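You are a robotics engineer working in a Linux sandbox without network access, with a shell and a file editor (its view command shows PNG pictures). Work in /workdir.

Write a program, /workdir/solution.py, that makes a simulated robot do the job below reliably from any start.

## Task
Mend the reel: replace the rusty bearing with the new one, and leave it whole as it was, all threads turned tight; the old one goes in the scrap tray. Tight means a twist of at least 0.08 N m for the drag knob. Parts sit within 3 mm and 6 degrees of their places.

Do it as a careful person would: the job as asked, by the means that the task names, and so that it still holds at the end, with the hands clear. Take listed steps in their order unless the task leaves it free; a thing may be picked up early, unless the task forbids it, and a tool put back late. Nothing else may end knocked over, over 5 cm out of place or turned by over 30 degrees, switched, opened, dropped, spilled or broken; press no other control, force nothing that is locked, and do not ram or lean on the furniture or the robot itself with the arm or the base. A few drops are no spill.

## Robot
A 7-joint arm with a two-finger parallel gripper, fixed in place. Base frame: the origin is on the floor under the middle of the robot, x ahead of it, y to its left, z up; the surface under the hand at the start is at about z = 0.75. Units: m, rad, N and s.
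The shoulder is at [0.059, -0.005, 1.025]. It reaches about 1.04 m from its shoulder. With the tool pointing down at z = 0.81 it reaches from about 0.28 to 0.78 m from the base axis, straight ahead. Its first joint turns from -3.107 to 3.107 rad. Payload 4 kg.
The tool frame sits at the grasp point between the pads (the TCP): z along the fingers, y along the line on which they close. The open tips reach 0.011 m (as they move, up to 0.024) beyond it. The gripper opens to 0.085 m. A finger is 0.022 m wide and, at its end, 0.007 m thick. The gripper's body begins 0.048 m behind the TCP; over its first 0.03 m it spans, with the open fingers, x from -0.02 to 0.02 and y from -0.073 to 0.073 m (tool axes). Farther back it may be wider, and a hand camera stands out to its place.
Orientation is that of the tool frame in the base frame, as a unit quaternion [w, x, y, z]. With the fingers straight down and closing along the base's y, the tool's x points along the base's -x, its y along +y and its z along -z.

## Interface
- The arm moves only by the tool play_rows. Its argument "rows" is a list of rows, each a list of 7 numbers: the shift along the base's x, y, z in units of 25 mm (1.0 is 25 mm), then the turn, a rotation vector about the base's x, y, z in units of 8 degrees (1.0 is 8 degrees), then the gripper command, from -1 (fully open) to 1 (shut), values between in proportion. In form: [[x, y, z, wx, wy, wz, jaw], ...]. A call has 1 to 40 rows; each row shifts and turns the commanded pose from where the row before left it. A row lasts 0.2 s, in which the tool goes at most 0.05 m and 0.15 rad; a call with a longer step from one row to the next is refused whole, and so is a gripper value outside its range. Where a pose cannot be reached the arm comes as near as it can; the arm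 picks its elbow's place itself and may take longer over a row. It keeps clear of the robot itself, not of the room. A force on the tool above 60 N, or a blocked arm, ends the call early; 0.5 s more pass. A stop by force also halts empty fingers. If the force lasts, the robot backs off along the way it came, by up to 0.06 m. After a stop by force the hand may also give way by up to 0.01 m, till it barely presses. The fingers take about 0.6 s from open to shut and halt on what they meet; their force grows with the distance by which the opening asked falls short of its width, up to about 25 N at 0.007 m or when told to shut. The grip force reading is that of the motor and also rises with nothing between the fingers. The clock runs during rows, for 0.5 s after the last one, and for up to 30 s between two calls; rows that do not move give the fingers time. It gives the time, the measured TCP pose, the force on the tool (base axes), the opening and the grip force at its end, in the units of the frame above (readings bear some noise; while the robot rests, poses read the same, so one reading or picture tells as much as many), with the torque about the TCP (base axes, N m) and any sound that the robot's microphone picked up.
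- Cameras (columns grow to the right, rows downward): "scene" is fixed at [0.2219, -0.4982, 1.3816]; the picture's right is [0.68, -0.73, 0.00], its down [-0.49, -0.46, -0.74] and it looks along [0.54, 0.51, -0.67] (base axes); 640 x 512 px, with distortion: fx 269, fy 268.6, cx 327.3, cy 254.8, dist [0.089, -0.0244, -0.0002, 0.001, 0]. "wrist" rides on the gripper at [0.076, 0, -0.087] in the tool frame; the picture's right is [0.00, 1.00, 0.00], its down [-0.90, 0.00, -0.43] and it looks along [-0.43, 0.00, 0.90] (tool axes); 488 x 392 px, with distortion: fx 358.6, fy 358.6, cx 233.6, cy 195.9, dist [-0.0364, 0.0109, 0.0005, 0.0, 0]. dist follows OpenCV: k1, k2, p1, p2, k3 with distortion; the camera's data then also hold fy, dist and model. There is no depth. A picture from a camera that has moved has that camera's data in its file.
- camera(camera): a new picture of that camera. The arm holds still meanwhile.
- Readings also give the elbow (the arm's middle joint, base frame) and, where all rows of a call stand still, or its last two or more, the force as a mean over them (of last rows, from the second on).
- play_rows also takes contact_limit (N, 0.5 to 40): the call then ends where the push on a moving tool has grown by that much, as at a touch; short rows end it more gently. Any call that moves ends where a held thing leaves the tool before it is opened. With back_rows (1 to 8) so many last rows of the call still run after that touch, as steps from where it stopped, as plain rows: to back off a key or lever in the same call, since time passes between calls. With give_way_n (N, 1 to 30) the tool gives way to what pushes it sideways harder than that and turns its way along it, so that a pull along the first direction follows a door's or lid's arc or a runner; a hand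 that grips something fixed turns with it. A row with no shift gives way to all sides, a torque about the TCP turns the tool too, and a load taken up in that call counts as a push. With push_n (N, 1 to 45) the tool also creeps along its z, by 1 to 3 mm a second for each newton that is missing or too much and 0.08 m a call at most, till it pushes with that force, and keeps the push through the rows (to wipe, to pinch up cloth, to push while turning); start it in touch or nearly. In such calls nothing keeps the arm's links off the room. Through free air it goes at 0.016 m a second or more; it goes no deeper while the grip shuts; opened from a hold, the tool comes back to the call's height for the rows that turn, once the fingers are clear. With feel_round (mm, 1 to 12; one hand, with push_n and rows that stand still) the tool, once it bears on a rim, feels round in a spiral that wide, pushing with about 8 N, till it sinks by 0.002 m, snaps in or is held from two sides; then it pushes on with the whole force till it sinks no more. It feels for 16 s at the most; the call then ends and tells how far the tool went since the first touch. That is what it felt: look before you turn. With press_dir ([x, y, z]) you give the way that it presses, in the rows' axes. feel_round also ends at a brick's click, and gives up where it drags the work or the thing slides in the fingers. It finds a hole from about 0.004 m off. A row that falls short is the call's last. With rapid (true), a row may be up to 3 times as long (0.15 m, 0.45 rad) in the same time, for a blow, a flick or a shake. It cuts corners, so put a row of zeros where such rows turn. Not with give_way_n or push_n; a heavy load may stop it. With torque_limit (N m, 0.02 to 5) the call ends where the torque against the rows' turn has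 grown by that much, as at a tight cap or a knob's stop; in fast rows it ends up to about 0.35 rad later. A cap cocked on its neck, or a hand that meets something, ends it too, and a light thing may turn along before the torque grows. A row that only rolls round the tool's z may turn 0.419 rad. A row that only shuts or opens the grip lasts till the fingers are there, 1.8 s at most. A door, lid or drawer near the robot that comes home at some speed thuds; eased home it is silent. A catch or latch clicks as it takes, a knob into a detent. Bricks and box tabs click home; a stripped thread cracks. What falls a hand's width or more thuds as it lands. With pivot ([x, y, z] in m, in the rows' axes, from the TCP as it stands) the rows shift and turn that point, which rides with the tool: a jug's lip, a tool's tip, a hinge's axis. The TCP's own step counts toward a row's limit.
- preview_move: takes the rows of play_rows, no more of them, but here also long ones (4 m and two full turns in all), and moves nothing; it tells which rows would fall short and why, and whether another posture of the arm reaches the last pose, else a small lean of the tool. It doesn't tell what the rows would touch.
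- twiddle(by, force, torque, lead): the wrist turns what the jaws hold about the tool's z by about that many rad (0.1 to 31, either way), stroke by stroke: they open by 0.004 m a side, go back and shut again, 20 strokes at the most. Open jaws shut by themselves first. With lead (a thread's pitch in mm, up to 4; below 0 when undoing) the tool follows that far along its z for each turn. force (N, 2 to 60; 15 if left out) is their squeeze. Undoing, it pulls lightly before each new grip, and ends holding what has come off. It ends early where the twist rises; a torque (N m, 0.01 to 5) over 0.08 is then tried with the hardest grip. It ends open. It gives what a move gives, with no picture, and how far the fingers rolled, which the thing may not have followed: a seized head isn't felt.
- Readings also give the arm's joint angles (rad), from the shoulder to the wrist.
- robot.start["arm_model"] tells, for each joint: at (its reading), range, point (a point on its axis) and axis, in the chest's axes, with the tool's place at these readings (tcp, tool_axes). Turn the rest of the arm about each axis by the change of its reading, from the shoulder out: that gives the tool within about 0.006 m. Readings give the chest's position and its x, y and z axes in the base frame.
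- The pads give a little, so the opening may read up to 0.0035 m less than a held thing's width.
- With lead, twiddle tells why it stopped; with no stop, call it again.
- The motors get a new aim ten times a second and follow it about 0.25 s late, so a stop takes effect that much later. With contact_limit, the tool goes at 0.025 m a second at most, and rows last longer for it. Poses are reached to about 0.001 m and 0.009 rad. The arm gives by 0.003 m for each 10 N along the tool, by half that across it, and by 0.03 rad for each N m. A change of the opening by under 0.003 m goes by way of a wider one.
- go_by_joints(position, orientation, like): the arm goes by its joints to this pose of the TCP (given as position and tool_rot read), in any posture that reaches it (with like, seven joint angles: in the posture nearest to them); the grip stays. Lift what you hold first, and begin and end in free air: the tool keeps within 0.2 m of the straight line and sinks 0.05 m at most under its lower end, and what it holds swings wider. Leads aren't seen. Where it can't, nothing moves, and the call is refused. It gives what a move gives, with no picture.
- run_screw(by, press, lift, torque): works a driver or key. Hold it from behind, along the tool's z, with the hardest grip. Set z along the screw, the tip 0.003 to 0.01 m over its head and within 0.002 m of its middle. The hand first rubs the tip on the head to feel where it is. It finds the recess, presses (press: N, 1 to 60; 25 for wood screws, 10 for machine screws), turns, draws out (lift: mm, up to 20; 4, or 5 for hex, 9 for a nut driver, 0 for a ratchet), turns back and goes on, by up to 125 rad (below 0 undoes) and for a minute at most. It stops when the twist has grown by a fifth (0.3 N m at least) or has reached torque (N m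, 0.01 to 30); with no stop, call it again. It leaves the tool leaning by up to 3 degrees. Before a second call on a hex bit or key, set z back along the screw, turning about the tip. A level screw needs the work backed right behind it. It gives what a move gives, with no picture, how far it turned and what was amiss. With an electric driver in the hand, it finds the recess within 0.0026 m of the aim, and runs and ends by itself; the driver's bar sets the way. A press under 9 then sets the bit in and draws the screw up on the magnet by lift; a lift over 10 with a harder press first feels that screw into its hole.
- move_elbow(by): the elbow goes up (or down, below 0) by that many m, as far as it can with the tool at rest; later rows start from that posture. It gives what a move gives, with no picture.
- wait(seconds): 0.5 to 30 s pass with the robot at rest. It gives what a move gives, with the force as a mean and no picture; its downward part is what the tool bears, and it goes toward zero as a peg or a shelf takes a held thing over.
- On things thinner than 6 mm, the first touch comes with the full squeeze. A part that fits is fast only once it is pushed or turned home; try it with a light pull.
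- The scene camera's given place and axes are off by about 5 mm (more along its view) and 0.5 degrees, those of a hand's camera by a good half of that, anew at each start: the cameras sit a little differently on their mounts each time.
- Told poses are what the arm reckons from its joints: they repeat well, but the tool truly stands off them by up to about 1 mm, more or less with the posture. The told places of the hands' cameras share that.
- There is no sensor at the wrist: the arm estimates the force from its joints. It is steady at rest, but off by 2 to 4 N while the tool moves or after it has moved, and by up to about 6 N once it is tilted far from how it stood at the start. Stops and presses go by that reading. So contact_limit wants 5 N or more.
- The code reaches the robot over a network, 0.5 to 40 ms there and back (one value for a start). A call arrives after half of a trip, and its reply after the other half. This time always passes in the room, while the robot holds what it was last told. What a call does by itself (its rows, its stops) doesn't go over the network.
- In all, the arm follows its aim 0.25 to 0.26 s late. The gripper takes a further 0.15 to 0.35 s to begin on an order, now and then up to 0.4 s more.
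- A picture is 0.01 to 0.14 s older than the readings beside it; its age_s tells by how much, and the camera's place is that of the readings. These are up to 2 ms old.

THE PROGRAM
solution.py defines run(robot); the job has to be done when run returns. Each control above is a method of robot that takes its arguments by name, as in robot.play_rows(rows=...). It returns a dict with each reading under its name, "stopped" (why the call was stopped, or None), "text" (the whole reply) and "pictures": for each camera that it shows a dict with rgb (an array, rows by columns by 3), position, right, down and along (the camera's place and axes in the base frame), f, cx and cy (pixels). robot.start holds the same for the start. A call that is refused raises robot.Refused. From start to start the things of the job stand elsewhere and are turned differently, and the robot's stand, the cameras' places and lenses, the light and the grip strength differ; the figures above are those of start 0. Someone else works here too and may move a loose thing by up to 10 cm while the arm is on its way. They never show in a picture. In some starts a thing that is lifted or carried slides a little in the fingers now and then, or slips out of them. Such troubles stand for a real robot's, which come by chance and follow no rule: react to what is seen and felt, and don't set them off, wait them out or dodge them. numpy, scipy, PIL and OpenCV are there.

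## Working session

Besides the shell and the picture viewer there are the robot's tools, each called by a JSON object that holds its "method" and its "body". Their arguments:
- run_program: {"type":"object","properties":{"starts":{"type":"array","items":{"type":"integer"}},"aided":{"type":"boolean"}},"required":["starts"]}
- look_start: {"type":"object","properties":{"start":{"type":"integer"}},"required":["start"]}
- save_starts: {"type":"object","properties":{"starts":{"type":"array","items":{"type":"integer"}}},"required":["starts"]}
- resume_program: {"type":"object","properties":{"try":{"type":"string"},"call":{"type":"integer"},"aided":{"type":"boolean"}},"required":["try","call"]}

Start 0 reads:
time_s: 0.0
position: [0.4308, 0.161, 1.1151]
tool_rot: [0.001, 0.0, 1.0, 0.0]
contact_force: [0.0, 0.0, 0.0]
wrist_torque: [0.0, 0.0, 0.0]
opening: 0.0851
finger_force: 0.1
joint angles: [-0.138, 0.295, -0.761, 1.374, 0.202, 1.552, 2.536]
elbow: [0.1761, -0.023, 1.4289]
chest position: [0.0002, -0.0001, 1.0248]
chest axes: [[1.0, -0.0002, 0.0], [0.0002, 1.0, 0.0], [0.0, 0.0, 1.0]]
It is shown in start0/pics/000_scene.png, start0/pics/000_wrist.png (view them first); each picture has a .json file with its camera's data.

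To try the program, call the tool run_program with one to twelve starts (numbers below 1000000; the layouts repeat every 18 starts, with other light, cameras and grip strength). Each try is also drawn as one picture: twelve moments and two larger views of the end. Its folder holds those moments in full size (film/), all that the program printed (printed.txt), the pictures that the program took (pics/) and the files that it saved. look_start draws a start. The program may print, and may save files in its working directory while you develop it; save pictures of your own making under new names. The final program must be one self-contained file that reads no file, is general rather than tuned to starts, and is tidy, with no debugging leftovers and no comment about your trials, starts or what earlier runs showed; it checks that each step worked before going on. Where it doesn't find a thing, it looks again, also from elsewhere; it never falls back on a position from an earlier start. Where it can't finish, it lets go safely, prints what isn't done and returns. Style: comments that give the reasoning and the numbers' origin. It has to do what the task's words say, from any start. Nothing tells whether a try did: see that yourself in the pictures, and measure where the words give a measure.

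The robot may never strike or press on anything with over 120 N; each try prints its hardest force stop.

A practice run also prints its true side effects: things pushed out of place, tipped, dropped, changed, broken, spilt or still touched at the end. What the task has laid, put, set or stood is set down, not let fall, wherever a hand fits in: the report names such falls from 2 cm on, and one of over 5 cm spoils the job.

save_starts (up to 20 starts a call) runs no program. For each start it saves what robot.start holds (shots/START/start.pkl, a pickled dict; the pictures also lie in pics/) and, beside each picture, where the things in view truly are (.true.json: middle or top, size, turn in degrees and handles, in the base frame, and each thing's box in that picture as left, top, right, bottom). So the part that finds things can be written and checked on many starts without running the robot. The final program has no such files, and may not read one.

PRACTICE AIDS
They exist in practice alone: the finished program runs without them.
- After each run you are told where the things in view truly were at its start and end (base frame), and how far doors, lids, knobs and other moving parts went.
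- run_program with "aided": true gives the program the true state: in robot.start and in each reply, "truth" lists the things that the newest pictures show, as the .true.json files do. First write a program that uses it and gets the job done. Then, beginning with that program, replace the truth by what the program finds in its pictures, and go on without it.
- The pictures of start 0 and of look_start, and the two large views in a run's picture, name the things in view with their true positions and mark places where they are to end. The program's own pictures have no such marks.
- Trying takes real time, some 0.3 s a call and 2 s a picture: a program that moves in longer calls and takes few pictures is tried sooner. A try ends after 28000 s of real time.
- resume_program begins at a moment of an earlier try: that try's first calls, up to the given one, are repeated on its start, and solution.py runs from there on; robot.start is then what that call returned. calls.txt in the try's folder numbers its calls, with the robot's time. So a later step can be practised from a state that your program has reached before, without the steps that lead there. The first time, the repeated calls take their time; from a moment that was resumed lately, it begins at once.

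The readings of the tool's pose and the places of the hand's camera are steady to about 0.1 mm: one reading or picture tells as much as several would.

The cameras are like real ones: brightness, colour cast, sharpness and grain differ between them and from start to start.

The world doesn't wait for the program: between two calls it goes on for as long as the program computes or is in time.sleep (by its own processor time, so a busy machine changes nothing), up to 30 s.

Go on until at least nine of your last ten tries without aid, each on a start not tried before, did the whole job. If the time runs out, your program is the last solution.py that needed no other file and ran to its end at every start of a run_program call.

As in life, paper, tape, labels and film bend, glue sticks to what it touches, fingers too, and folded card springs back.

```bash
cd /workdir; ls -laR . | head -50; cat start0/pics/*.json; nproc; free -g; python3 -c "import numpy, scipy, cv2, PIL; print(numpy.__version__, scipy.__version__, cv2.__version__, PIL.__version__)"
```

```text
.:
total 16
drwxr-xr-x  4 agent agent 4096 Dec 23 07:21 .
drwxr-xr-x 22 root  root  4096 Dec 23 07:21 ..
drwxr-xr-x  2 agent agent 4096 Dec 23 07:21 pics
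drwxr-xr-x  3 agent agent 4096 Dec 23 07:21 start0

./pics:
total 8
drwxr-xr-x 2 agent agent 4096 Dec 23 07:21 .
drwxr-xr-x 4 agent agent 4096 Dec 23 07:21 ..

./start0:
total 12
drwxr-xr-x 3 agent agent 4096 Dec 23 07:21 .
drwxr-xr-x 4 agent agent 4096 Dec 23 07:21 ..
drwxr-xr-x 2 agent agent 4096 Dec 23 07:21 pics

./start0/pics:
total 776
drwxr-xr-x 2 agent agent   4096 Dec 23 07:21 .
drwxr-xr-x 3 agent agent   4096 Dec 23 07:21 ..
-rw-r--r-- 1 agent agent    275 Jan  1  1970 000_scene.json
-rw-r--r-- 1 agent agent 542306 Jan  1  1970 000_scene.png
-rw-r--r-- 1 agent agent    267 Jan  1  1970 000_wrist.json
-rw-r--r-- 1 agent agent 229763 Jan  1  1970 000_wrist.png
{"position": [0.2219, -0.4982, 1.3816], "right": [0.6823, -0.7311, 0.0], "down": [-0.4916, -0.4588, -0.7401], "along": [0.5411, 0.505, -0.6725], "f": 269.0, "cx": 327.3, "cy": 254.8, "fy": 268.6, "dist": [0.089, -0.0244, -0.0002, 0.001, 0], "model": "radial", "age_s": 0.034}{"position": [0.354, 0.1617, 1.1997], "right": [-0.0003, 1.0, -0.0001], "down": [0.9022, 0.0004, 0.4313], "along": [0.4313, 0.0, -0.9022], "f": 358.6, "cx": 233.6, "cy": 195.9, "fy": 358.6, "dist": [-0.0364, 0.0109, 0.0005, 0.0, 0], "model": "radial", "age_s": 0.041}2
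               total        used        free      shared  buff/cache   available
Mem:               3           0           3           0           0           3
Swap:              0           0           0
2.3.5 1.16.1 4.12.0 12.3.0
```

View /workdir/start0/pics/000_scene.png

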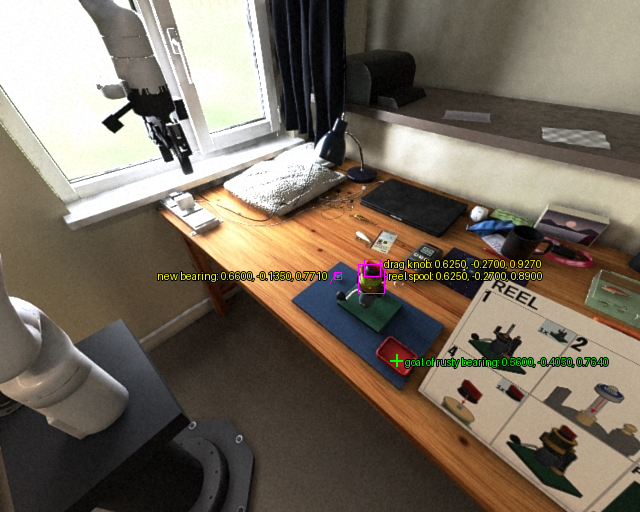

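View /workdir/start0/pics/000_wrist.png

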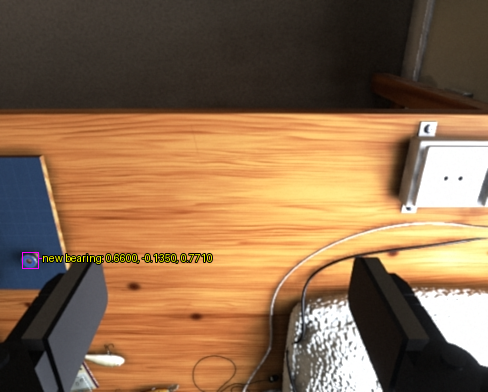

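{"method": "save_starts", "body": {"starts": [0,1,2,3,4,5,6,7,8,9,10,11,12,13,14,15,16,17]}}

```text
shots/0: start.pkl, pics/000_scene.true.json, pics/000_wrist.true.json
shots/1: start.pkl, pics/000_scene.true.json, pics/000_wrist.true.json
shots/2: start.pkl, pics/000_scene.true.json, pics/000_wrist.true.json
shots/3: start.pkl, pics/000_scene.true.json, pics/000_wrist.true.json
shots/4: start.pkl, pics/000_scene.true.json, pics/000_wrist.true.json
shots/5: start.pkl, pics/000_scene.true.json, pics/000_wrist.true.json
shots/6: start.pkl, pics/000_scene.true.json, pics/000_wrist.true.json
shots/7: start.pkl, pics/000_scene.true.json, pics/000_wrist.true.json
shots/8: start.pkl, pics/000_scene.true.json, pics/000_wrist.true.json
shots/9: start.pkl, pics/000_scene.true.json, pics/000_wrist.true.json
shots/10: start.pkl, pics/000_scene.true.json, pics/000_wrist.true.json
shots/11: start.pkl, pics/000_scene.true.json, pics/000_wrist.true.json
shots/12: start.pkl, pics/000_scene.true.json, pics/000_wrist.true.json
shots/13: start.pkl, pics/000_scene.true.json, pics/000_wrist.true.json
shots/14: start.pkl, pics/000_scene.true.json, pics/000_wrist.true.json
shots/15: start.pkl, pics/000_scene.true.json, pics/000_wrist.true.json
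shots/16: start.pkl, pics/000_scene.true.json, pics/000_wrist.true.json
shots/17: start.pkl, pics/000_scene.true.json, pics/000_wrist.true.json
```

```bash
cd /workdir; ls shots/0 shots/0/pics; cat shots/0/pics/*.true.json; python3 -c "
import pickle, numpy as np
d=pickle.load(open('shots/0/start.pkl','rb'))
for k,v in d.items():
    if k=='pictures':
        for c,p in v.items():
            print(c,{kk:(vv.shape if hasattr(vv,'shape') else vv) for kk,vv in p.items()})
    else: print(k,v)
"
for i in $(seq 0 17); do echo == $i; cat shots/$i/pics/000_scene.true.json; echo; done
```

```text
shots/0:
pics
start.pkl

shots/0/pics:
000_scene.json
000_scene.png
000_scene.true.json
000_wrist.json
000_wrist.png
000_wrist.true.json
{"time_s": 0.0, "things": [{"name": "new bearing", "centre": [0.66, -0.135, 0.771], "size": [0.022, 0.021, 0.007], "yaw": -90.0, "tilt": 0, "foot_top_z": [0.768, 0.775], "box": [334, 272, 341, 279]}, {"name": "reel spool", "centre": [0.625, -0.27, 0.89], "size": [0.058, 0.058, 0.048], "yaw": -90.0, "tilt": 0, "foot_top_z": [0.866, 0.914], "box": [358, 264, 384, 293]}, {"name": "drag knob", "centre": [0.625, -0.27, 0.927], "size": [0.036, 0.034, 0.026], "yaw": -90.0, "tilt": 0, "foot_top_z": [0.914, 0.94], "box": [364, 259, 380, 276]}, {"name": "scrap tray", "top": [0.56, -0.405, 0.764], "size": [0.068, 0.052], "yaw": -90.0}]}{"time_s": 0.0, "things": [{"name": "new bearing", "centre": [0.66, -0.135, 0.771], "size": [0.022, 0.021, 0.007], "yaw": -90.0, "tilt": 0, "foot_top_z": [0.768, 0.775], "box": [22, 252, 38, 268]}, {"name": "reel spool", "centre": [0.625, -0.27, 0.89], "size": [0.058, 0.058, 0.048], "yaw": -90.0, "tilt": 0, "foot_top_z": [0.866, 0.914]}, {"name": "drag knob", "centre": [0.625, -0.27, 0.927], "size": [0.036, 0.034, 0.026], "yaw":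 -90.0, "tilt": 0, "foot_top_z": [0.914, 0.94]}, {"name": "scrap tray", "top": [0.56, -0.405, 0.764], "size": [0.068, 0.052], "yaw": -90.0}]}stopped None
text time_s: 0.0
position: [0.4308, 0.161, 1.1151]
tool_rot: [0.001, 0.0, 1.0, 0.0]
contact_force: [0.0, 0.0, 0.0]
wrist_torque: [0.0, 0.0, 0.0]
opening: 0.0851
finger_force: 0.1
joint angles: [-0.138, 0.295, -0.761, 1.374, 0.202, 1.552, 2.536]
elbow: [0.1761, -0.023, 1.4289]
chest position: [0.0002, -0.0001, 1.0248]
chest axes: [[1.0, -0.0002, 0.0], [0.0002, 1.0, 0.0], [0.0, 0.0, 1.0]]
time_s 0.0
position [0.4308, 0.161, 1.1151]
tool_rot [0.001, 0.0, 1.0, 0.0]
contact_force [0.0, 0.0, 0.0]
wrist_torque [0.0, 0.0, 0.0]
opening 0.0851
finger_force 0.1
joint angles [-0.138, 0.295, -0.761, 1.374, 0.202, 1.552, 2.536]
elbow [0.1761, -0.023, 1.4289]
chest position [0.0002, -0.0001, 1.0248]
chest axes [[1.0, -0.0002, 0.0], [0.0002, 1.0, 0.0], [0.0, 0.0, 1.0]]
scene {'position': (3,), 'right': (3,), 'down': (3,), 'along': (3,), 'f': 269.0, 'cx': 327.3, 'cy': 254.8, 'fy': 268.6, 'dist': (5,), 'model': 'radial', 'age_s': 0.034, 'rgb': (512, 640, 3)}
wrist {'position': (3,), 'right': (3,), 'down': (3,), 'along': (3,), 'f': 358.6, 'cx': 233.6, 'cy': 195.9, 'fy': 358.6, 'dist': (5,), 'model': 'radial', 'age_s': 0.041, 'rgb': (392, 488, 3)}
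arm_model {'at': [-0.13736, 0.29426, -0.76079, 1.3734, 0.20176, 1.55177, 2.53666], 'range': [[-3.05433, 3.05433], [-2.19911, 2.19911], [-3.05433, 3.05433], [0.03491, 2.53073], [-3.05433, 3.05433], [-2.04204, 2.04204], [-3.05433, 3.05433]], 'point': [[0.06, 0.0, -0.1284], [0.0593, -0.0053, 0.0], [0.1188, -0.02, 0.2013], [0.1757, -0.0232, 0.404], [0.3436, 0.1005, 0.4014], [0.4306, 0.1609, 0.3995], [0.4306, 0.1611, 0.232]], 'axis': [[0.0, 0.0, 1.0], [0.1369, 0.9906, 0.0], [-0.2873, 0.0397, -0.957], [-0.5544, 0.8079, 0.1999], [-0.8223, -0.5688, 0.0183], [-0.5689, 0.8224, -0.0005], [-0.0009, -0.0001, 1.0]], 'slides': [False, False, False, False, False, False, False], 'tcp': [0.4308, 0.1611, 0.09], 'tool_axes': [[-1.0, -0.0003, -0.0009], [-0.0003, 1.0, 0.0001], [0.0009, 0.0001, -1.0]]}
== 0
{"time_s": 0.0, "things": [{"name": "new bearing", "centre": [0.66, -0.135, 0.771], "size": [0.022, 0.021, 0.007], "yaw": -90.0, "tilt": 0, "foot_top_z": [0.768, 0.775], "box": [334, 272, 341, 279]}, {"name": "reel spool", "centre": [0.625, -0.27, 0.89], "size": [0.058, 0.058, 0.048], "yaw": -90.0, "tilt": 0, "foot_top_z": [0.866, 0.914], "box": [358, 264, 384, 293]}, {"name": "drag knob", "centre": [0.625, -0.27, 0.927], "size": [0.036, 0.034, 0.026], "yaw": -90.0, "tilt": 0, "foot_top_z": [0.914, 0.94], "box": [364, 259, 380, 276]}, {"name": "scrap tray", "top": [0.56, -0.405, 0.764], "size": [0.068, 0.052], "yaw": -90.0}]}
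== 1
{"time_s": 0.0, "things": [{"name": "new bearing", "centre": [0.61, -0.235, 0.771], "size": [0.022, 0.021, 0.007], "yaw": -90.0, "tilt": 0, "foot_top_z": [0.768, 0.775], "box": [368, 204, 374, 210]}, {"name": "reel spool", "centre": [0.575, -0.37, 0.89], "size": [0.058, 0.058, 0.048], "yaw": -90.0, "tilt": 0, "foot_top_z": [0.866, 0.914], "box": [379, 209, 401, 233]}, {"name": "drag knob", "centre": [0.575, -0.37, 0.927], "size": [0.036, 0.034, 0.026], "yaw": -90.0, "tilt": 0, "foot_top_z": [0.914, 0.94], "box": [385, 207, 398, 222]}, {"name": "scrap tray", "top": [0.51, -0.505, 0.764], "size": [0.068, 0.052], "yaw": -90.0}, {"name": "fishing reel", "centre": [0.589, -0.367, 0.842], "size": [0.147, 0.122, 0.164], "yaw": -90.0, "tilt": 0, "foot_top_z": [0.76, 0.924], "box": [361, 214, 412, 261]}, {"name": "reel work board", "centre": [0.565, -0.37, 0.761], "size": [0.36, 0.22, 0.022], "yaw": -90.0, "tilt": 0, "foot_top_z": [0.75, 0.772], "box": [329, 194, 436, 300]}, {"name": "scrap tray", "centre": [0.51, -0.505, 0.768], "size": [0.08, 0.064, 0.016], "yaw": -90.0, "tilt": 0, "foot_top_z": [0.76, 0.776], "box": [373, 266, 401, 294]}]}
== 2
{"time_s": 0.0, "things": [{"name": "new bearing", "centre": [0.51, -0.135, 0.771], "size": [0.022, 0.021, 0.007], "yaw": -90.0, "tilt": 0, "foot_top_z": [0.768, 0.775], "box": [345, 249, 351, 255]}, {"name": "reel spool", "centre": [0.475, -0.27, 0.89], "size": [0.058, 0.058, 0.048], "yaw": -90.0, "tilt": 0, "foot_top_z": [0.866, 0.914], "box": [360, 193, 378, 214]}, {"name": "drag knob", "centre": [0.475, -0.27, 0.927], "size": [0.036, 0.034, 0.026], "yaw": -90.0, "tilt": 0, "foot_top_z": [0.914, 0.94], "box": [364, 189, 375, 201]}, {"name": "scrap tray", "top": [0.41, -0.405, 0.764], "size": [0.068, 0.052], "yaw": -90.0}, {"name":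 "fishing reel", "centre": [0.489, -0.267, 0.842], "size": [0.147, 0.122, 0.164], "yaw": -90.0, "tilt": 0, "foot_top_z": [0.76, 0.924], "box": [342, 205, 380, 244]}]}
== 3
{"time_s": 0.0, "things": [{"name": "new bearing", "centre": [0.56, -0.235, 0.771], "size": [0.022, 0.021, 0.007], "yaw": -90.0, "tilt": 0, "foot_top_z": [0.768, 0.775], "box": [402, 273, 409, 279]}, {"name": "reel spool", "centre": [0.525, -0.37, 0.89], "size": [0.058, 0.058, 0.048], "yaw": -90.0, "tilt": 0, "foot_top_z": [0.866, 0.914], "box": [420, 276, 446, 301]}, {"name": "drag knob", "centre": [0.525, -0.37, 0.927], "size": [0.036, 0.034, 0.026], "yaw": -90.0, "tilt": 0, "foot_top_z": [0.914, 0.94], "box": [429, 273, 443, 288]}, {"name": "scrap tray", "top": [0.46, -0.505, 0.764], "size": [0.068, 0.052], "yaw": -90.0}]}
== 4
{"time_s": 0.0, "things": [{"name": "new bearing", "centre": [0.56, -0.235, 0.771], "size": [0.022, 0.021, 0.007], "yaw": -90.0, "tilt": 0, "foot_top_z": [0.768, 0.775], "box": [340, 325, 347, 331]}, {"name": "reel spool", "centre": [0.525, -0.37, 0.89], "size": [0.058, 0.058, 0.048], "yaw": -90.0, "tilt": 0, "foot_top_z": [0.866, 0.914], "box": [354, 273, 369, 291]}, {"name": "drag knob", "centre": [0.525, -0.37, 0.927], "size": [0.036, 0.034, 0.026], "yaw": -90.0, "tilt": 0, "foot_top_z": [0.914, 0.94], "box": [357, 268, 367, 279]}, {"name": "scrap tray", "top": [0.46, -0.505, 0.764], "size": [0.068, 0.052], "yaw": -90.0}, {"name": "scrap tray", "centre": [0.46, -0.505, 0.768], "size": [0.08, 0.064, 0.016], "yaw": -90.0, "tilt": 0, "foot_top_z": [0.76, 0.776], "box": [372, 286, 389, 301]}, {"name": "fishing reel", "centre": [0.539, -0.366, 0.842], "size": [0.147, 0.122, 0.164], "yaw": -90.0, "tilt": 0, "foot_top_z": [0.76, 0.924], "box": [337, 286, 374, 323]}, {"name": "reel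 work board", "centre": [0.515, -0.37, 0.761], "size": [0.36, 0.22, 0.022], "yaw": -90.0, "tilt": 0, "foot_top_z": [0.75, 0.772], "box": [323, 285, 395, 352]}]}
== 5
{"time_s": 0.0, "things": [{"name": "new bearing", "centre": [0.66, -0.235, 0.771], "size": [0.022, 0.021, 0.007], "yaw": -90.0, "tilt": 0, "foot_top_z": [0.768, 0.775], "box": [482, 305, 491, 314]}, {"name": "reel spool", "centre": [0.625, -0.37, 0.89], "size": [0.058, 0.058, 0.048], "yaw": -90.0, "tilt": 0, "foot_top_z": [0.866, 0.914], "box": [461, 322, 501, 355]}, {"name": "drag knob", "centre": [0.625, -0.37, 0.927], "size": [0.036, 0.034, 0.026], "yaw": -90.0, "tilt": 0, "foot_top_z": [0.914, 0.94], "box": [477, 326, 497, 346]}, {"name": "scrap tray", "top": [0.56, -0.505, 0.764], "size": [0.068, 0.052], "yaw": -90.0}]}
== 6
{"time_s": 0.0, "things": [{"name": "new bearing", "centre": [0.61, -0.285, 0.771], "size": [0.022, 0.021, 0.007], "yaw": -90.0, "tilt": 0, "foot_top_z": [0.768, 0.775], "box": [494, 282, 504, 290]}, {"name": "reel spool", "centre": [0.575, -0.42, 0.89], "size": [0.058, 0.058, 0.048], "yaw": -90.0, "tilt": 0, "foot_top_z": [0.866, 0.914], "box": [473, 319, 513, 350]}, {"name": "drag knob", "centre": [0.575, -0.42, 0.927], "size": [0.036, 0.034, 0.026], "yaw": -90.0, "tilt": 0, "foot_top_z": [0.914, 0.94], "box": [490, 327, 512, 347]}, {"name": "scrap tray", "top": [0.51, -0.555, 0.764], "size": [0.068, 0.052], "yaw": -90.0}]}
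== 7
{"time_s": 0.0, "things": [{"name": "new bearing", "centre": [0.56, -0.135, 0.771], "size": [0.022, 0.021, 0.007], "yaw": -90.0, "tilt": 0, "foot_top_z": [0.768, 0.775], "box": [291, 265, 297, 271]}, {"name": "reel spool", "centre": [0.525, -0.27, 0.89], "size": [0.058, 0.058, 0.048], "yaw": -90.0, "tilt": 0, "foot_top_z": [0.866, 0.914], "box": [314, 251, 333, 274]}, {"name": "drag knob", "centre": [0.525, -0.27, 0.927], "size": [0.036, 0.034, 0.026], "yaw": -90.0, "tilt": 0, "foot_top_z": [0.914, 0.94], "box": [317, 246, 330, 260]}, {"name": "scrap tray", "top": [0.46, -0.405, 0.764], "size": [0.068, 0.052], "yaw": -90.0}, {"name": "fishing reel", "centre": [0.539, -0.267, 0.842], "size": [0.147, 0.122, 0.164], "yaw": -90.0, "tilt": 0, "foot_top_z": [0.76, 0.924], "box": [297, 256, 351, 306]}, {"name": "reel work board", "centre": [0.515, -0.27, 0.761], "size": [0.36, 0.22, 0.022], "yaw": -90.0, "tilt": 0, "foot_top_z": [0.75, 0.772], "box": [257, 256, 384, 344]}, {"name": "scrap tray", "centre": [0.46, -0.405, 0.768], "size": [0.08, 0.064, 0.016], "yaw": -90.0, "tilt": 0, "foot_top_z": [0.76, 0.776], "box": [338, 305, 369, 333]}]}
== 8
{"time_s": 0.0, "things": [{"name": "new bearing", "centre": [0.61, -0.235, 0.771], "size": [0.022, 0.021, 0.007], "yaw": -90.0, "tilt": 0, "foot_top_z": [0.768, 0.775], "box": [389, 415, 398, 423]}, {"name": "reel spool", "centre": [0.575, -0.37, 0.89], "size": [0.058, 0.058, 0.048], "yaw": -90.0, "tilt": 0, "foot_top_z": [0.866, 0.914], "box": [407, 351, 427, 375]}, {"name": "drag knob", "centre": [0.575, -0.37, 0.927], "size": [0.036, 0.034, 0.026], "yaw": -90.0, "tilt": 0, "foot_top_z": [0.914, 0.94], "box": [411, 346, 423, 359]}, {"name": "scrap tray", "top": [0.51, -0.505, 0.764], "size": [0.068, 0.052], "yaw": -90.0}, {"name":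 "fishing reel", "centre": [0.589, -0.367, 0.842], "size": [0.147, 0.122, 0.164], "yaw": -90.0, "tilt": 0, "foot_top_z": [0.76, 0.924], "box": [387, 364, 435, 418]}, {"name": "scrap tray", "centre": [0.51, -0.505, 0.768], "size": [0.08, 0.064, 0.016], "yaw": -90.0, "tilt": 0, "foot_top_z": [0.76, 0.776], "box": [432, 372, 454, 393]}, {"name": "reel work board", "centre": [0.565, -0.37, 0.761], "size": [0.36, 0.22, 0.022], "yaw": -90.0, "tilt": 0, "foot_top_z": [0.75, 0.772], "box": [366, 364, 464, 465]}]}
== 9
{"time_s": 0.0, "things": [{"name": "new bearing", "centre": [0.71, -0.135, 0.771], "size": [0.022, 0.021, 0.007], "yaw": -90.0, "tilt": 0, "foot_top_z": [0.768, 0.775], "box": [355, 242, 363, 249]}, {"name": "reel spool", "centre": [0.675, -0.27, 0.89], "size": [0.058, 0.058, 0.048], "yaw": -90.0, "tilt": 0, "foot_top_z": [0.866, 0.914], "box": [362, 239, 388, 269]}, {"name": "drag knob", "centre": [0.675, -0.27, 0.927], "size": [0.036, 0.034, 0.026], "yaw": -90.0, "tilt": 0, "foot_top_z": [0.914, 0.94], "box": [368, 234, 384, 252]}, {"name": "scrap tray", "top": [0.61, -0.405, 0.764], "size": [0.068, 0.052], "yaw": -90.0}]}
== 10
{"time_s": 0.0, "things": [{"name": "new bearing", "centre": [0.66, -0.185, 0.771], "size": [0.022, 0.021, 0.007], "yaw": -90.0, "tilt": 0, "foot_top_z": [0.768, 0.775], "box": [447, 256, 456, 264]}, {"name": "reel spool", "centre": [0.625, -0.32, 0.89], "size": [0.058, 0.058, 0.048], "yaw": -90.0, "tilt": 0, "foot_top_z": [0.866, 0.914], "box": [426, 279, 458, 304]}, {"name": "drag knob", "centre": [0.625, -0.32, 0.927], "size": [0.036, 0.034, 0.026], "yaw": -90.0, "tilt": 0, "foot_top_z": [0.914, 0.94], "box": [438, 283, 455, 299]}, {"name": "scrap tray", "top": [0.56, -0.455, 0.764], "size": [0.068, 0.052], "yaw": -90.0}]}
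== 11
{"time_s": 0.0, "things": [{"name": "new bearing", "centre": [0.71, -0.135, 0.771], "size": [0.022, 0.021, 0.007], "yaw": -90.0, "tilt": 0, "foot_top_z": [0.768, 0.775], "box": [278, 300, 283, 304]}, {"name": "reel spool", "centre": [0.675, -0.27, 0.89], "size": [0.058, 0.058, 0.048], "yaw": -90.0, "tilt": 0, "foot_top_z": [0.866, 0.914], "box": [289, 253, 303, 269]}, {"name": "drag knob", "centre": [0.675, -0.27, 0.927], "size": [0.036, 0.034, 0.026], "yaw": -90.0, "tilt": 0, "foot_top_z": [0.914, 0.94], "box": [291, 249, 300, 258]}, {"name": "scrap tray", "top": [0.635, -0.099, 0.764], "size": [0.068, 0.052], "yaw": -166.0}]}
== 12
{"time_s": 0.0, "things": [{"name": "new bearing", "centre": [0.66, -0.235, 0.771], "size": [0.022, 0.021, 0.007], "yaw": -90.0, "tilt": 0, "foot_top_z": [0.768, 0.775], "box": [291, 277, 297, 283]}, {"name": "reel spool", "centre": [0.625, -0.37, 0.89], "size": [0.058, 0.058, 0.048], "yaw": -90.0, "tilt": 0, "foot_top_z": [0.866, 0.914], "box": [316, 268, 334, 291]}, {"name": "drag knob", "centre": [0.625, -0.37, 0.927], "size": [0.036, 0.034, 0.026], "yaw": -90.0, "tilt": 0, "foot_top_z": [0.914, 0.94], "box": [320, 268, 330, 280]}, {"name": "scrap tray", "top": [0.56, -0.505, 0.764], "size": [0.068, 0.052], "yaw": -90.0}]}
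== 13
{"time_s": 0.0, "things": [{"name": "new bearing", "centre": [0.66, -0.235, 0.771], "size": [0.022, 0.021, 0.007], "yaw": -90.0, "tilt": 0, "foot_top_z": [0.768, 0.775], "box": [269, 236, 276, 242]}, {"name": "reel spool", "centre": [0.625, -0.37, 0.89], "size": [0.058, 0.058, 0.048], "yaw": -90.0, "tilt": 0, "foot_top_z": [0.866, 0.914], "box": [297, 217, 317, 239]}, {"name": "drag knob", "centre": [0.625, -0.37, 0.927], "size": [0.036, 0.034, 0.026], "yaw": -90.0, "tilt": 0, "foot_top_z": [0.914, 0.94], "box": [300, 215, 313, 226]}, {"name": "scrap tray", "top": [0.56, -0.505, 0.764], "size": [0.068, 0.052], "yaw": -90.0}]}
== 14
{"time_s": 0.0, "things": [{"name": "new bearing", "centre": [0.66, -0.185, 0.771], "size": [0.022, 0.021, 0.007], "yaw": -90.0, "tilt": 0, "foot_top_z": [0.768, 0.775], "box": [363, 252, 369, 257]}, {"name": "reel spool", "centre": [0.625, -0.32, 0.89], "size": [0.058, 0.058, 0.048], "yaw": -90.0, "tilt": 0, "foot_top_z": [0.866, 0.914], "box": [384, 239, 406, 262]}, {"name": "drag knob", "centre": [0.625, -0.32, 0.927], "size": [0.036, 0.034, 0.026], "yaw": -90.0, "tilt": 0, "foot_top_z": [0.914, 0.94], "box": [390, 235, 403, 247]}, {"name": "scrap tray", "top": [0.56, -0.455, 0.764], "size": [0.068, 0.052], "yaw": -90.0}]}
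== 15
{"time_s": 0.0, "things": [{"name": "new bearing", "centre": [0.66, -0.135, 0.771], "size": [0.022, 0.021, 0.007], "yaw": -90.0, "tilt": 0, "foot_top_z": [0.768, 0.775], "box": [350, 299, 356, 303]}, {"name": "reel spool", "centre": [0.625, -0.27, 0.89], "size": [0.058, 0.058, 0.048], "yaw": -90.0, "tilt": 0, "foot_top_z": [0.866, 0.914], "box": [365, 257, 379, 272]}, {"name": "drag knob", "centre": [0.625, -0.27, 0.927], "size": [0.036, 0.034, 0.026], "yaw": -90.0, "tilt": 0, "foot_top_z": [0.914, 0.94], "box": [368, 252, 376, 261]}, {"name": "scrap tray", "top": [0.56, -0.405, 0.764], "size": [0.068, 0.052], "yaw": -90.0}, {"name": "fishing reel", "centre": [0.639, -0.267, 0.842], "size": [0.147, 0.122, 0.164], "yaw": -90.0, "tilt": 0, "foot_top_z": [0.76, 0.924], "box": [349, 267, 384, 299]}, {"name": "reel work board", "centre": [0.615, -0.27, 0.761], "size": [0.36, 0.22, 0.022], "yaw": -90.0, "tilt": 0, "foot_top_z": [0.75, 0.772], "box": [334, 267, 404, 323]}, {"name": "scrap tray", "centre": [0.56, -0.405, 0.768], "size": [0.08, 0.064, 0.016], "yaw": -90.0, "tilt": 0, "foot_top_z": [0.76, 0.776], "box": [383, 271, 399, 283]}]}
== 16
{"time_s": 0.0, "things": [{"name": "new bearing", "centre": [0.56, -0.185, 0.771], "size": [0.022, 0.021, 0.007], "yaw": -90.0, "tilt": 0, "foot_top_z": [0.768, 0.775], "box": [294, 394, 301, 402]}, {"name": "reel spool", "centre": [0.525, -0.32, 0.89], "size": [0.058, 0.058, 0.048], "yaw": -90.0, "tilt": 0, "foot_top_z": [0.866, 0.914], "box": [307, 324, 325, 346]}, {"name": "drag knob", "centre": [0.525, -0.32, 0.927], "size": [0.036, 0.034, 0.026], "yaw": -90.0, "tilt": 0, "foot_top_z": [0.914, 0.94], "box": [310, 318, 322, 331]}, {"name": "scrap tray", "top": [0.46, -0.455, 0.764], "size": [0.068, 0.052], "yaw": -90.0}]}
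== 17
{"time_s": 0.0, "things": [{"name": "new bearing", "centre": [0.66, -0.185, 0.771], "size": [0.022, 0.021, 0.007], "yaw": -90.0, "tilt": 0, "foot_top_z": [0.768, 0.775], "box": [365, 307, 373, 315]}, {"name": "reel spool", "centre": [0.625, -0.32, 0.89], "size": [0.058, 0.058, 0.048], "yaw": -90.0, "tilt": 0, "foot_top_z": [0.866, 0.914], "box": [377, 319, 407, 354]}, {"name": "drag knob", "centre": [0.625, -0.32, 0.927], "size": [0.036, 0.034, 0.026], "yaw": -90.0, "tilt": 0, "foot_top_z": [0.914, 0.94], "box": [385, 318, 402, 339]}, {"name": "scrap tray", "top": [0.56, -0.455, 0.764], "size": [0.068, 0.052], "yaw": -90.0}]}
```

```bash
cd /workdir; mkdir -p dev; cat > dev/mont.py <<'EOF'
import sys, cv2, numpy as np
def mont(files, out, cols=3, scale=1.0, label=True):
    ims=[cv2.imread(f) if isinstance(f,str) else f for f in files]
    h=max(i.shape[0] for i in ims); w=max(i.shape[1] for i in ims)
    rows=(len(ims)+cols-1)//cols
    M=np.zeros((rows*h,cols*w,3),np.uint8)
    for k,i in enumerate(ims):
        i=i.copy()
        if label and isinstance(files[k],str): cv2.putText(i,files[k][-30:],(3,12),0,0.4,(0,255,255),1)
        M[k//cols*h:k//cols*h+i.shape[0],k%cols*w:k%cols*w+i.shape[1]]=i
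    if scale!=1: M=cv2.resize(M,None,fx=scale,fy=scale,interpolation=cv2.INTER_CUBIC if scale>1 else cv2.INTER_AREA)
    cv2.imwrite(out,M)
if __name__=='__main__':
    mont(sys.argv[4:],sys.argv[1],int(sys.argv[2]),float(sys.argv[3]))
EOF
python3 dev/mont.py dev/m1.png 3 1 shots/{0,1,2,3,4,5}/pics/000_scene.png
python3 dev/mont.py dev/m2.png 3 1 shots/{6,7,8,9,10,11}/pics/000_scene.png
python3 dev/mont.py dev/m3.png 3 1 shots/{12,13,14,15,16,17}/pics/000_scene.png
python3 - <<'EOF'
import pickle
for i in range(18):
    d=pickle.load(open(f'/workdir/shots/{i}/start.pkl','rb'))
    s=d['pictures']['scene'];w=d['pictures']['wrist']
    print(i,d['position'],d['tool_rot'],d['chest position'],d['joint angles'],s['position'],s['f'],s['rgb'].shape,w['position'],w['f'],w['rgb'].shape)
EOF
```

```text
0 [0.4308, 0.161, 1.1151] [0.001, 0.0, 1.0, 0.0] [0.0002, -0.0001, 1.0248] [-0.138, 0.295, -0.761, 1.374, 0.202, 1.552, 2.536] [ 0.2219 -0.4982  1.3816] 269.0 (512, 640, 3) [0.354  0.1617 1.1997] 358.6 (392, 488, 3)
1 [0.3964, -0.2328, 1.1013] [0.0, 0.0, 1.0, 0.0] [-0.0, 0.0001, 1.0247] [-0.318, 0.23, 0.384, 1.428, -0.086, 1.499, -2.443] [ 0.2207 -0.6487  1.5408] 243.8 (512, 640, 3) [ 0.3192 -0.2327  1.1865] 358.6 (392, 488, 3)
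2 [0.3567, -0.1197, 1.1673] [0.0, 0.0, 1.0, 0.0] [-0.0002, -0.0001, 1.0248] [-0.225, 0.012, 0.164, 1.459, -0.002, 1.67, -2.751] [0.4006 0.4978 1.5413] 279.7 (512, 640, 3) [ 0.2802 -0.119   1.2525] 358.6 (392, 488, 3)
3 [0.3541, -0.1272, 1.1821] [0.0, -0.001, 1.0, 0.0] [0.0001, 0.0001, 1.0249] [-0.237, 0.017, 0.182, 1.405, -0.003, 1.719, -2.723] [ 0.051  -0.6479  1.5414] 261.7 (512, 640, 3) [ 0.2785 -0.1272  1.2678] 358.6 (392, 488, 3)
4 [0.2332, -0.4039, 1.0994] [0.0, 0.0, 1.0, 0.001] [-0.0, -0.0001, 1.025] [-0.892, 0.309, 0.401, 1.333, -0.119, 1.524, -1.861] [0.4009 0.4969 1.3826] 260.0 (512, 640, 3) [ 0.1565 -0.404   1.1851] 358.6 (392, 488, 3)
5 [0.1622, -0.3395, 1.1448] [0.0, 0.0, 1.0, 0.0] [-0.0001, 0.0001, 1.0249] [-1.26, 0.096, 0.024, 1.44, -0.002, 1.606, -1.857] [ 0.3992 -0.6486  1.5409] 275.5 (512, 640, 3) [ 0.0847 -0.34    1.2303] 358.6 (392, 488, 3)
6 [0.096, -0.3632, 1.1876] [0.002, 0.003, 1.0, -0.002] [0.0, 0.0002, 1.0248] [-1.168, 0.126, 0.375, 1.278, -0.051, 1.744, -1.616] [ 0.2198 -0.4995  1.5405] 287.2 (512, 640, 3) [ 0.0188 -0.3625  1.2727] 358.6 (392, 488, 3)
7 [0.417, -0.1931, 1.1216] [-0.001, 0.0, 1.0, 0.0] [0.0, -0.0001, 1.0249] [-0.124, 0.227, 0.497, 1.379, -0.106, 1.564, -2.531] [ 0.0524 -0.4989  1.3817] 234.5 (512, 640, 3) [ 0.3411 -0.1928  1.2072] 358.6 (392, 488, 3)
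8 [0.31, -0.3444, 1.0889] [0.0, 0.001, 1.0, -0.001] [0.0001, 0.0001, 1.0249] [-0.942, 0.271, 0.003, 1.401, 0.0, 1.47, -2.197] [0.4017 0.497  1.3834] 267.0 (512, 640, 3) [ 0.2334 -0.344   1.175 ] 358.6 (392, 488, 3)
9 [0.298, -0.2956, 1.1521] [0.0, 0.0, 1.0, 0.0] [-0.0, 0.0001, 1.0248] [-0.564, 0.157, 0.412, 1.358, -0.063, 1.641, -2.175] [ 0.4009 -0.6478  1.3814] 274.1 (512, 640, 3) [ 0.2213 -0.2952  1.2374] 358.6 (392, 488, 3)
10 [0.2588, -0.2733, 1.1339] [0.0, -0.001, 1.0, 0.0] [-0.0001, 0.0001, 1.025] [-0.946, 0.056, 0.0, 1.52, 0.0, 1.567, -2.194] [ 0.3996 -0.4993  1.5405] 253.6 (512, 640, 3) [ 0.1831 -0.2736  1.2192] 358.6 (392, 488, 3)
11 [0.2463, -0.3712, 1.1087] [0.0, 0.0, 1.0, 0.0] [-0.0001, -0.0001, 1.0249] [-0.798, 0.246, 0.419, 1.388, -0.099, 1.527, -1.932] [0.4005 0.6468 1.3825] 249.7 (512, 640, 3) [ 0.1705 -0.371   1.1944] 358.6 (392, 488, 3)
12 [0.3766, -0.0182, 1.1863] [0.001, 0.001, 1.0, 0.0] [0.0, -0.0002, 1.0247] [1.916, -0.543, 1.157, 1.422, 0.527, 1.908, 2.512] [ 0.2222 -0.4993  1.5412] 239.4 (512, 640, 3) [ 0.2993 -0.018   1.2712] 358.6 (392, 488, 3)
13 [0.1724, -0.3343, 1.1762] [0.0, 0.0, 1.0, 0.0] [-0.0002, 0.0, 1.0247] [-0.831, 0.094, 0.482, 1.351, -0.044, 1.707, -1.838] [ 0.0521 -0.4998  1.5412] 282.6 (512, 640, 3) [ 0.0962 -0.3335  1.2618] 358.6 (392, 488, 3)
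14 [0.2742, -0.257, 1.1922] [0.0, 0.001, 1.0, 0.0] [0.0002, 0.0002, 1.0248] [-0.562, 0.054, 0.346, 1.339, -0.019, 1.754, -2.238] [ 0.0519 -0.6479  1.3818] 254.9 (512, 640, 3) [ 0.1983 -0.257   1.2778] 358.6 (392, 488, 3)
15 [0.3971, -0.2315, 1.1297] [0.0, 0.0, 1.0, 0.0] [0.0001, 0.0001, 1.0248] [-0.269, 0.232, 0.454, 1.342, -0.101, 1.59, -2.433] [0.4014 0.6471 1.3825] 234.2 (512, 640, 3) [ 0.3216 -0.2316  1.2149] 358.6 (392, 488, 3)
16 [0.3617, -0.1032, 1.1821] [0.0, 0.0, 1.0, 0.0] [0.0001, 0.0001, 1.0249] [-0.077, 0.012, 0.262, 1.412, -0.003, 1.717, -2.803] [0.4003 0.4966 1.3831] 291.1 (512, 640, 3) [ 0.2849 -0.1035  1.2675] 358.6 (392, 488, 3)
17 [0.3703, 0.0701, 1.1944] [0.001, 0.0, 1.0, 0.001] [-0.0, 0.0001, 1.0247] [2.07, -0.382, 1.29, 1.391, 0.382, 1.84, 2.449] [ 0.4009 -0.4976  1.3816] 223.5 (512, 640, 3) [0.2933 0.0702 1.2799] 358.6 (392, 488, 3)
```

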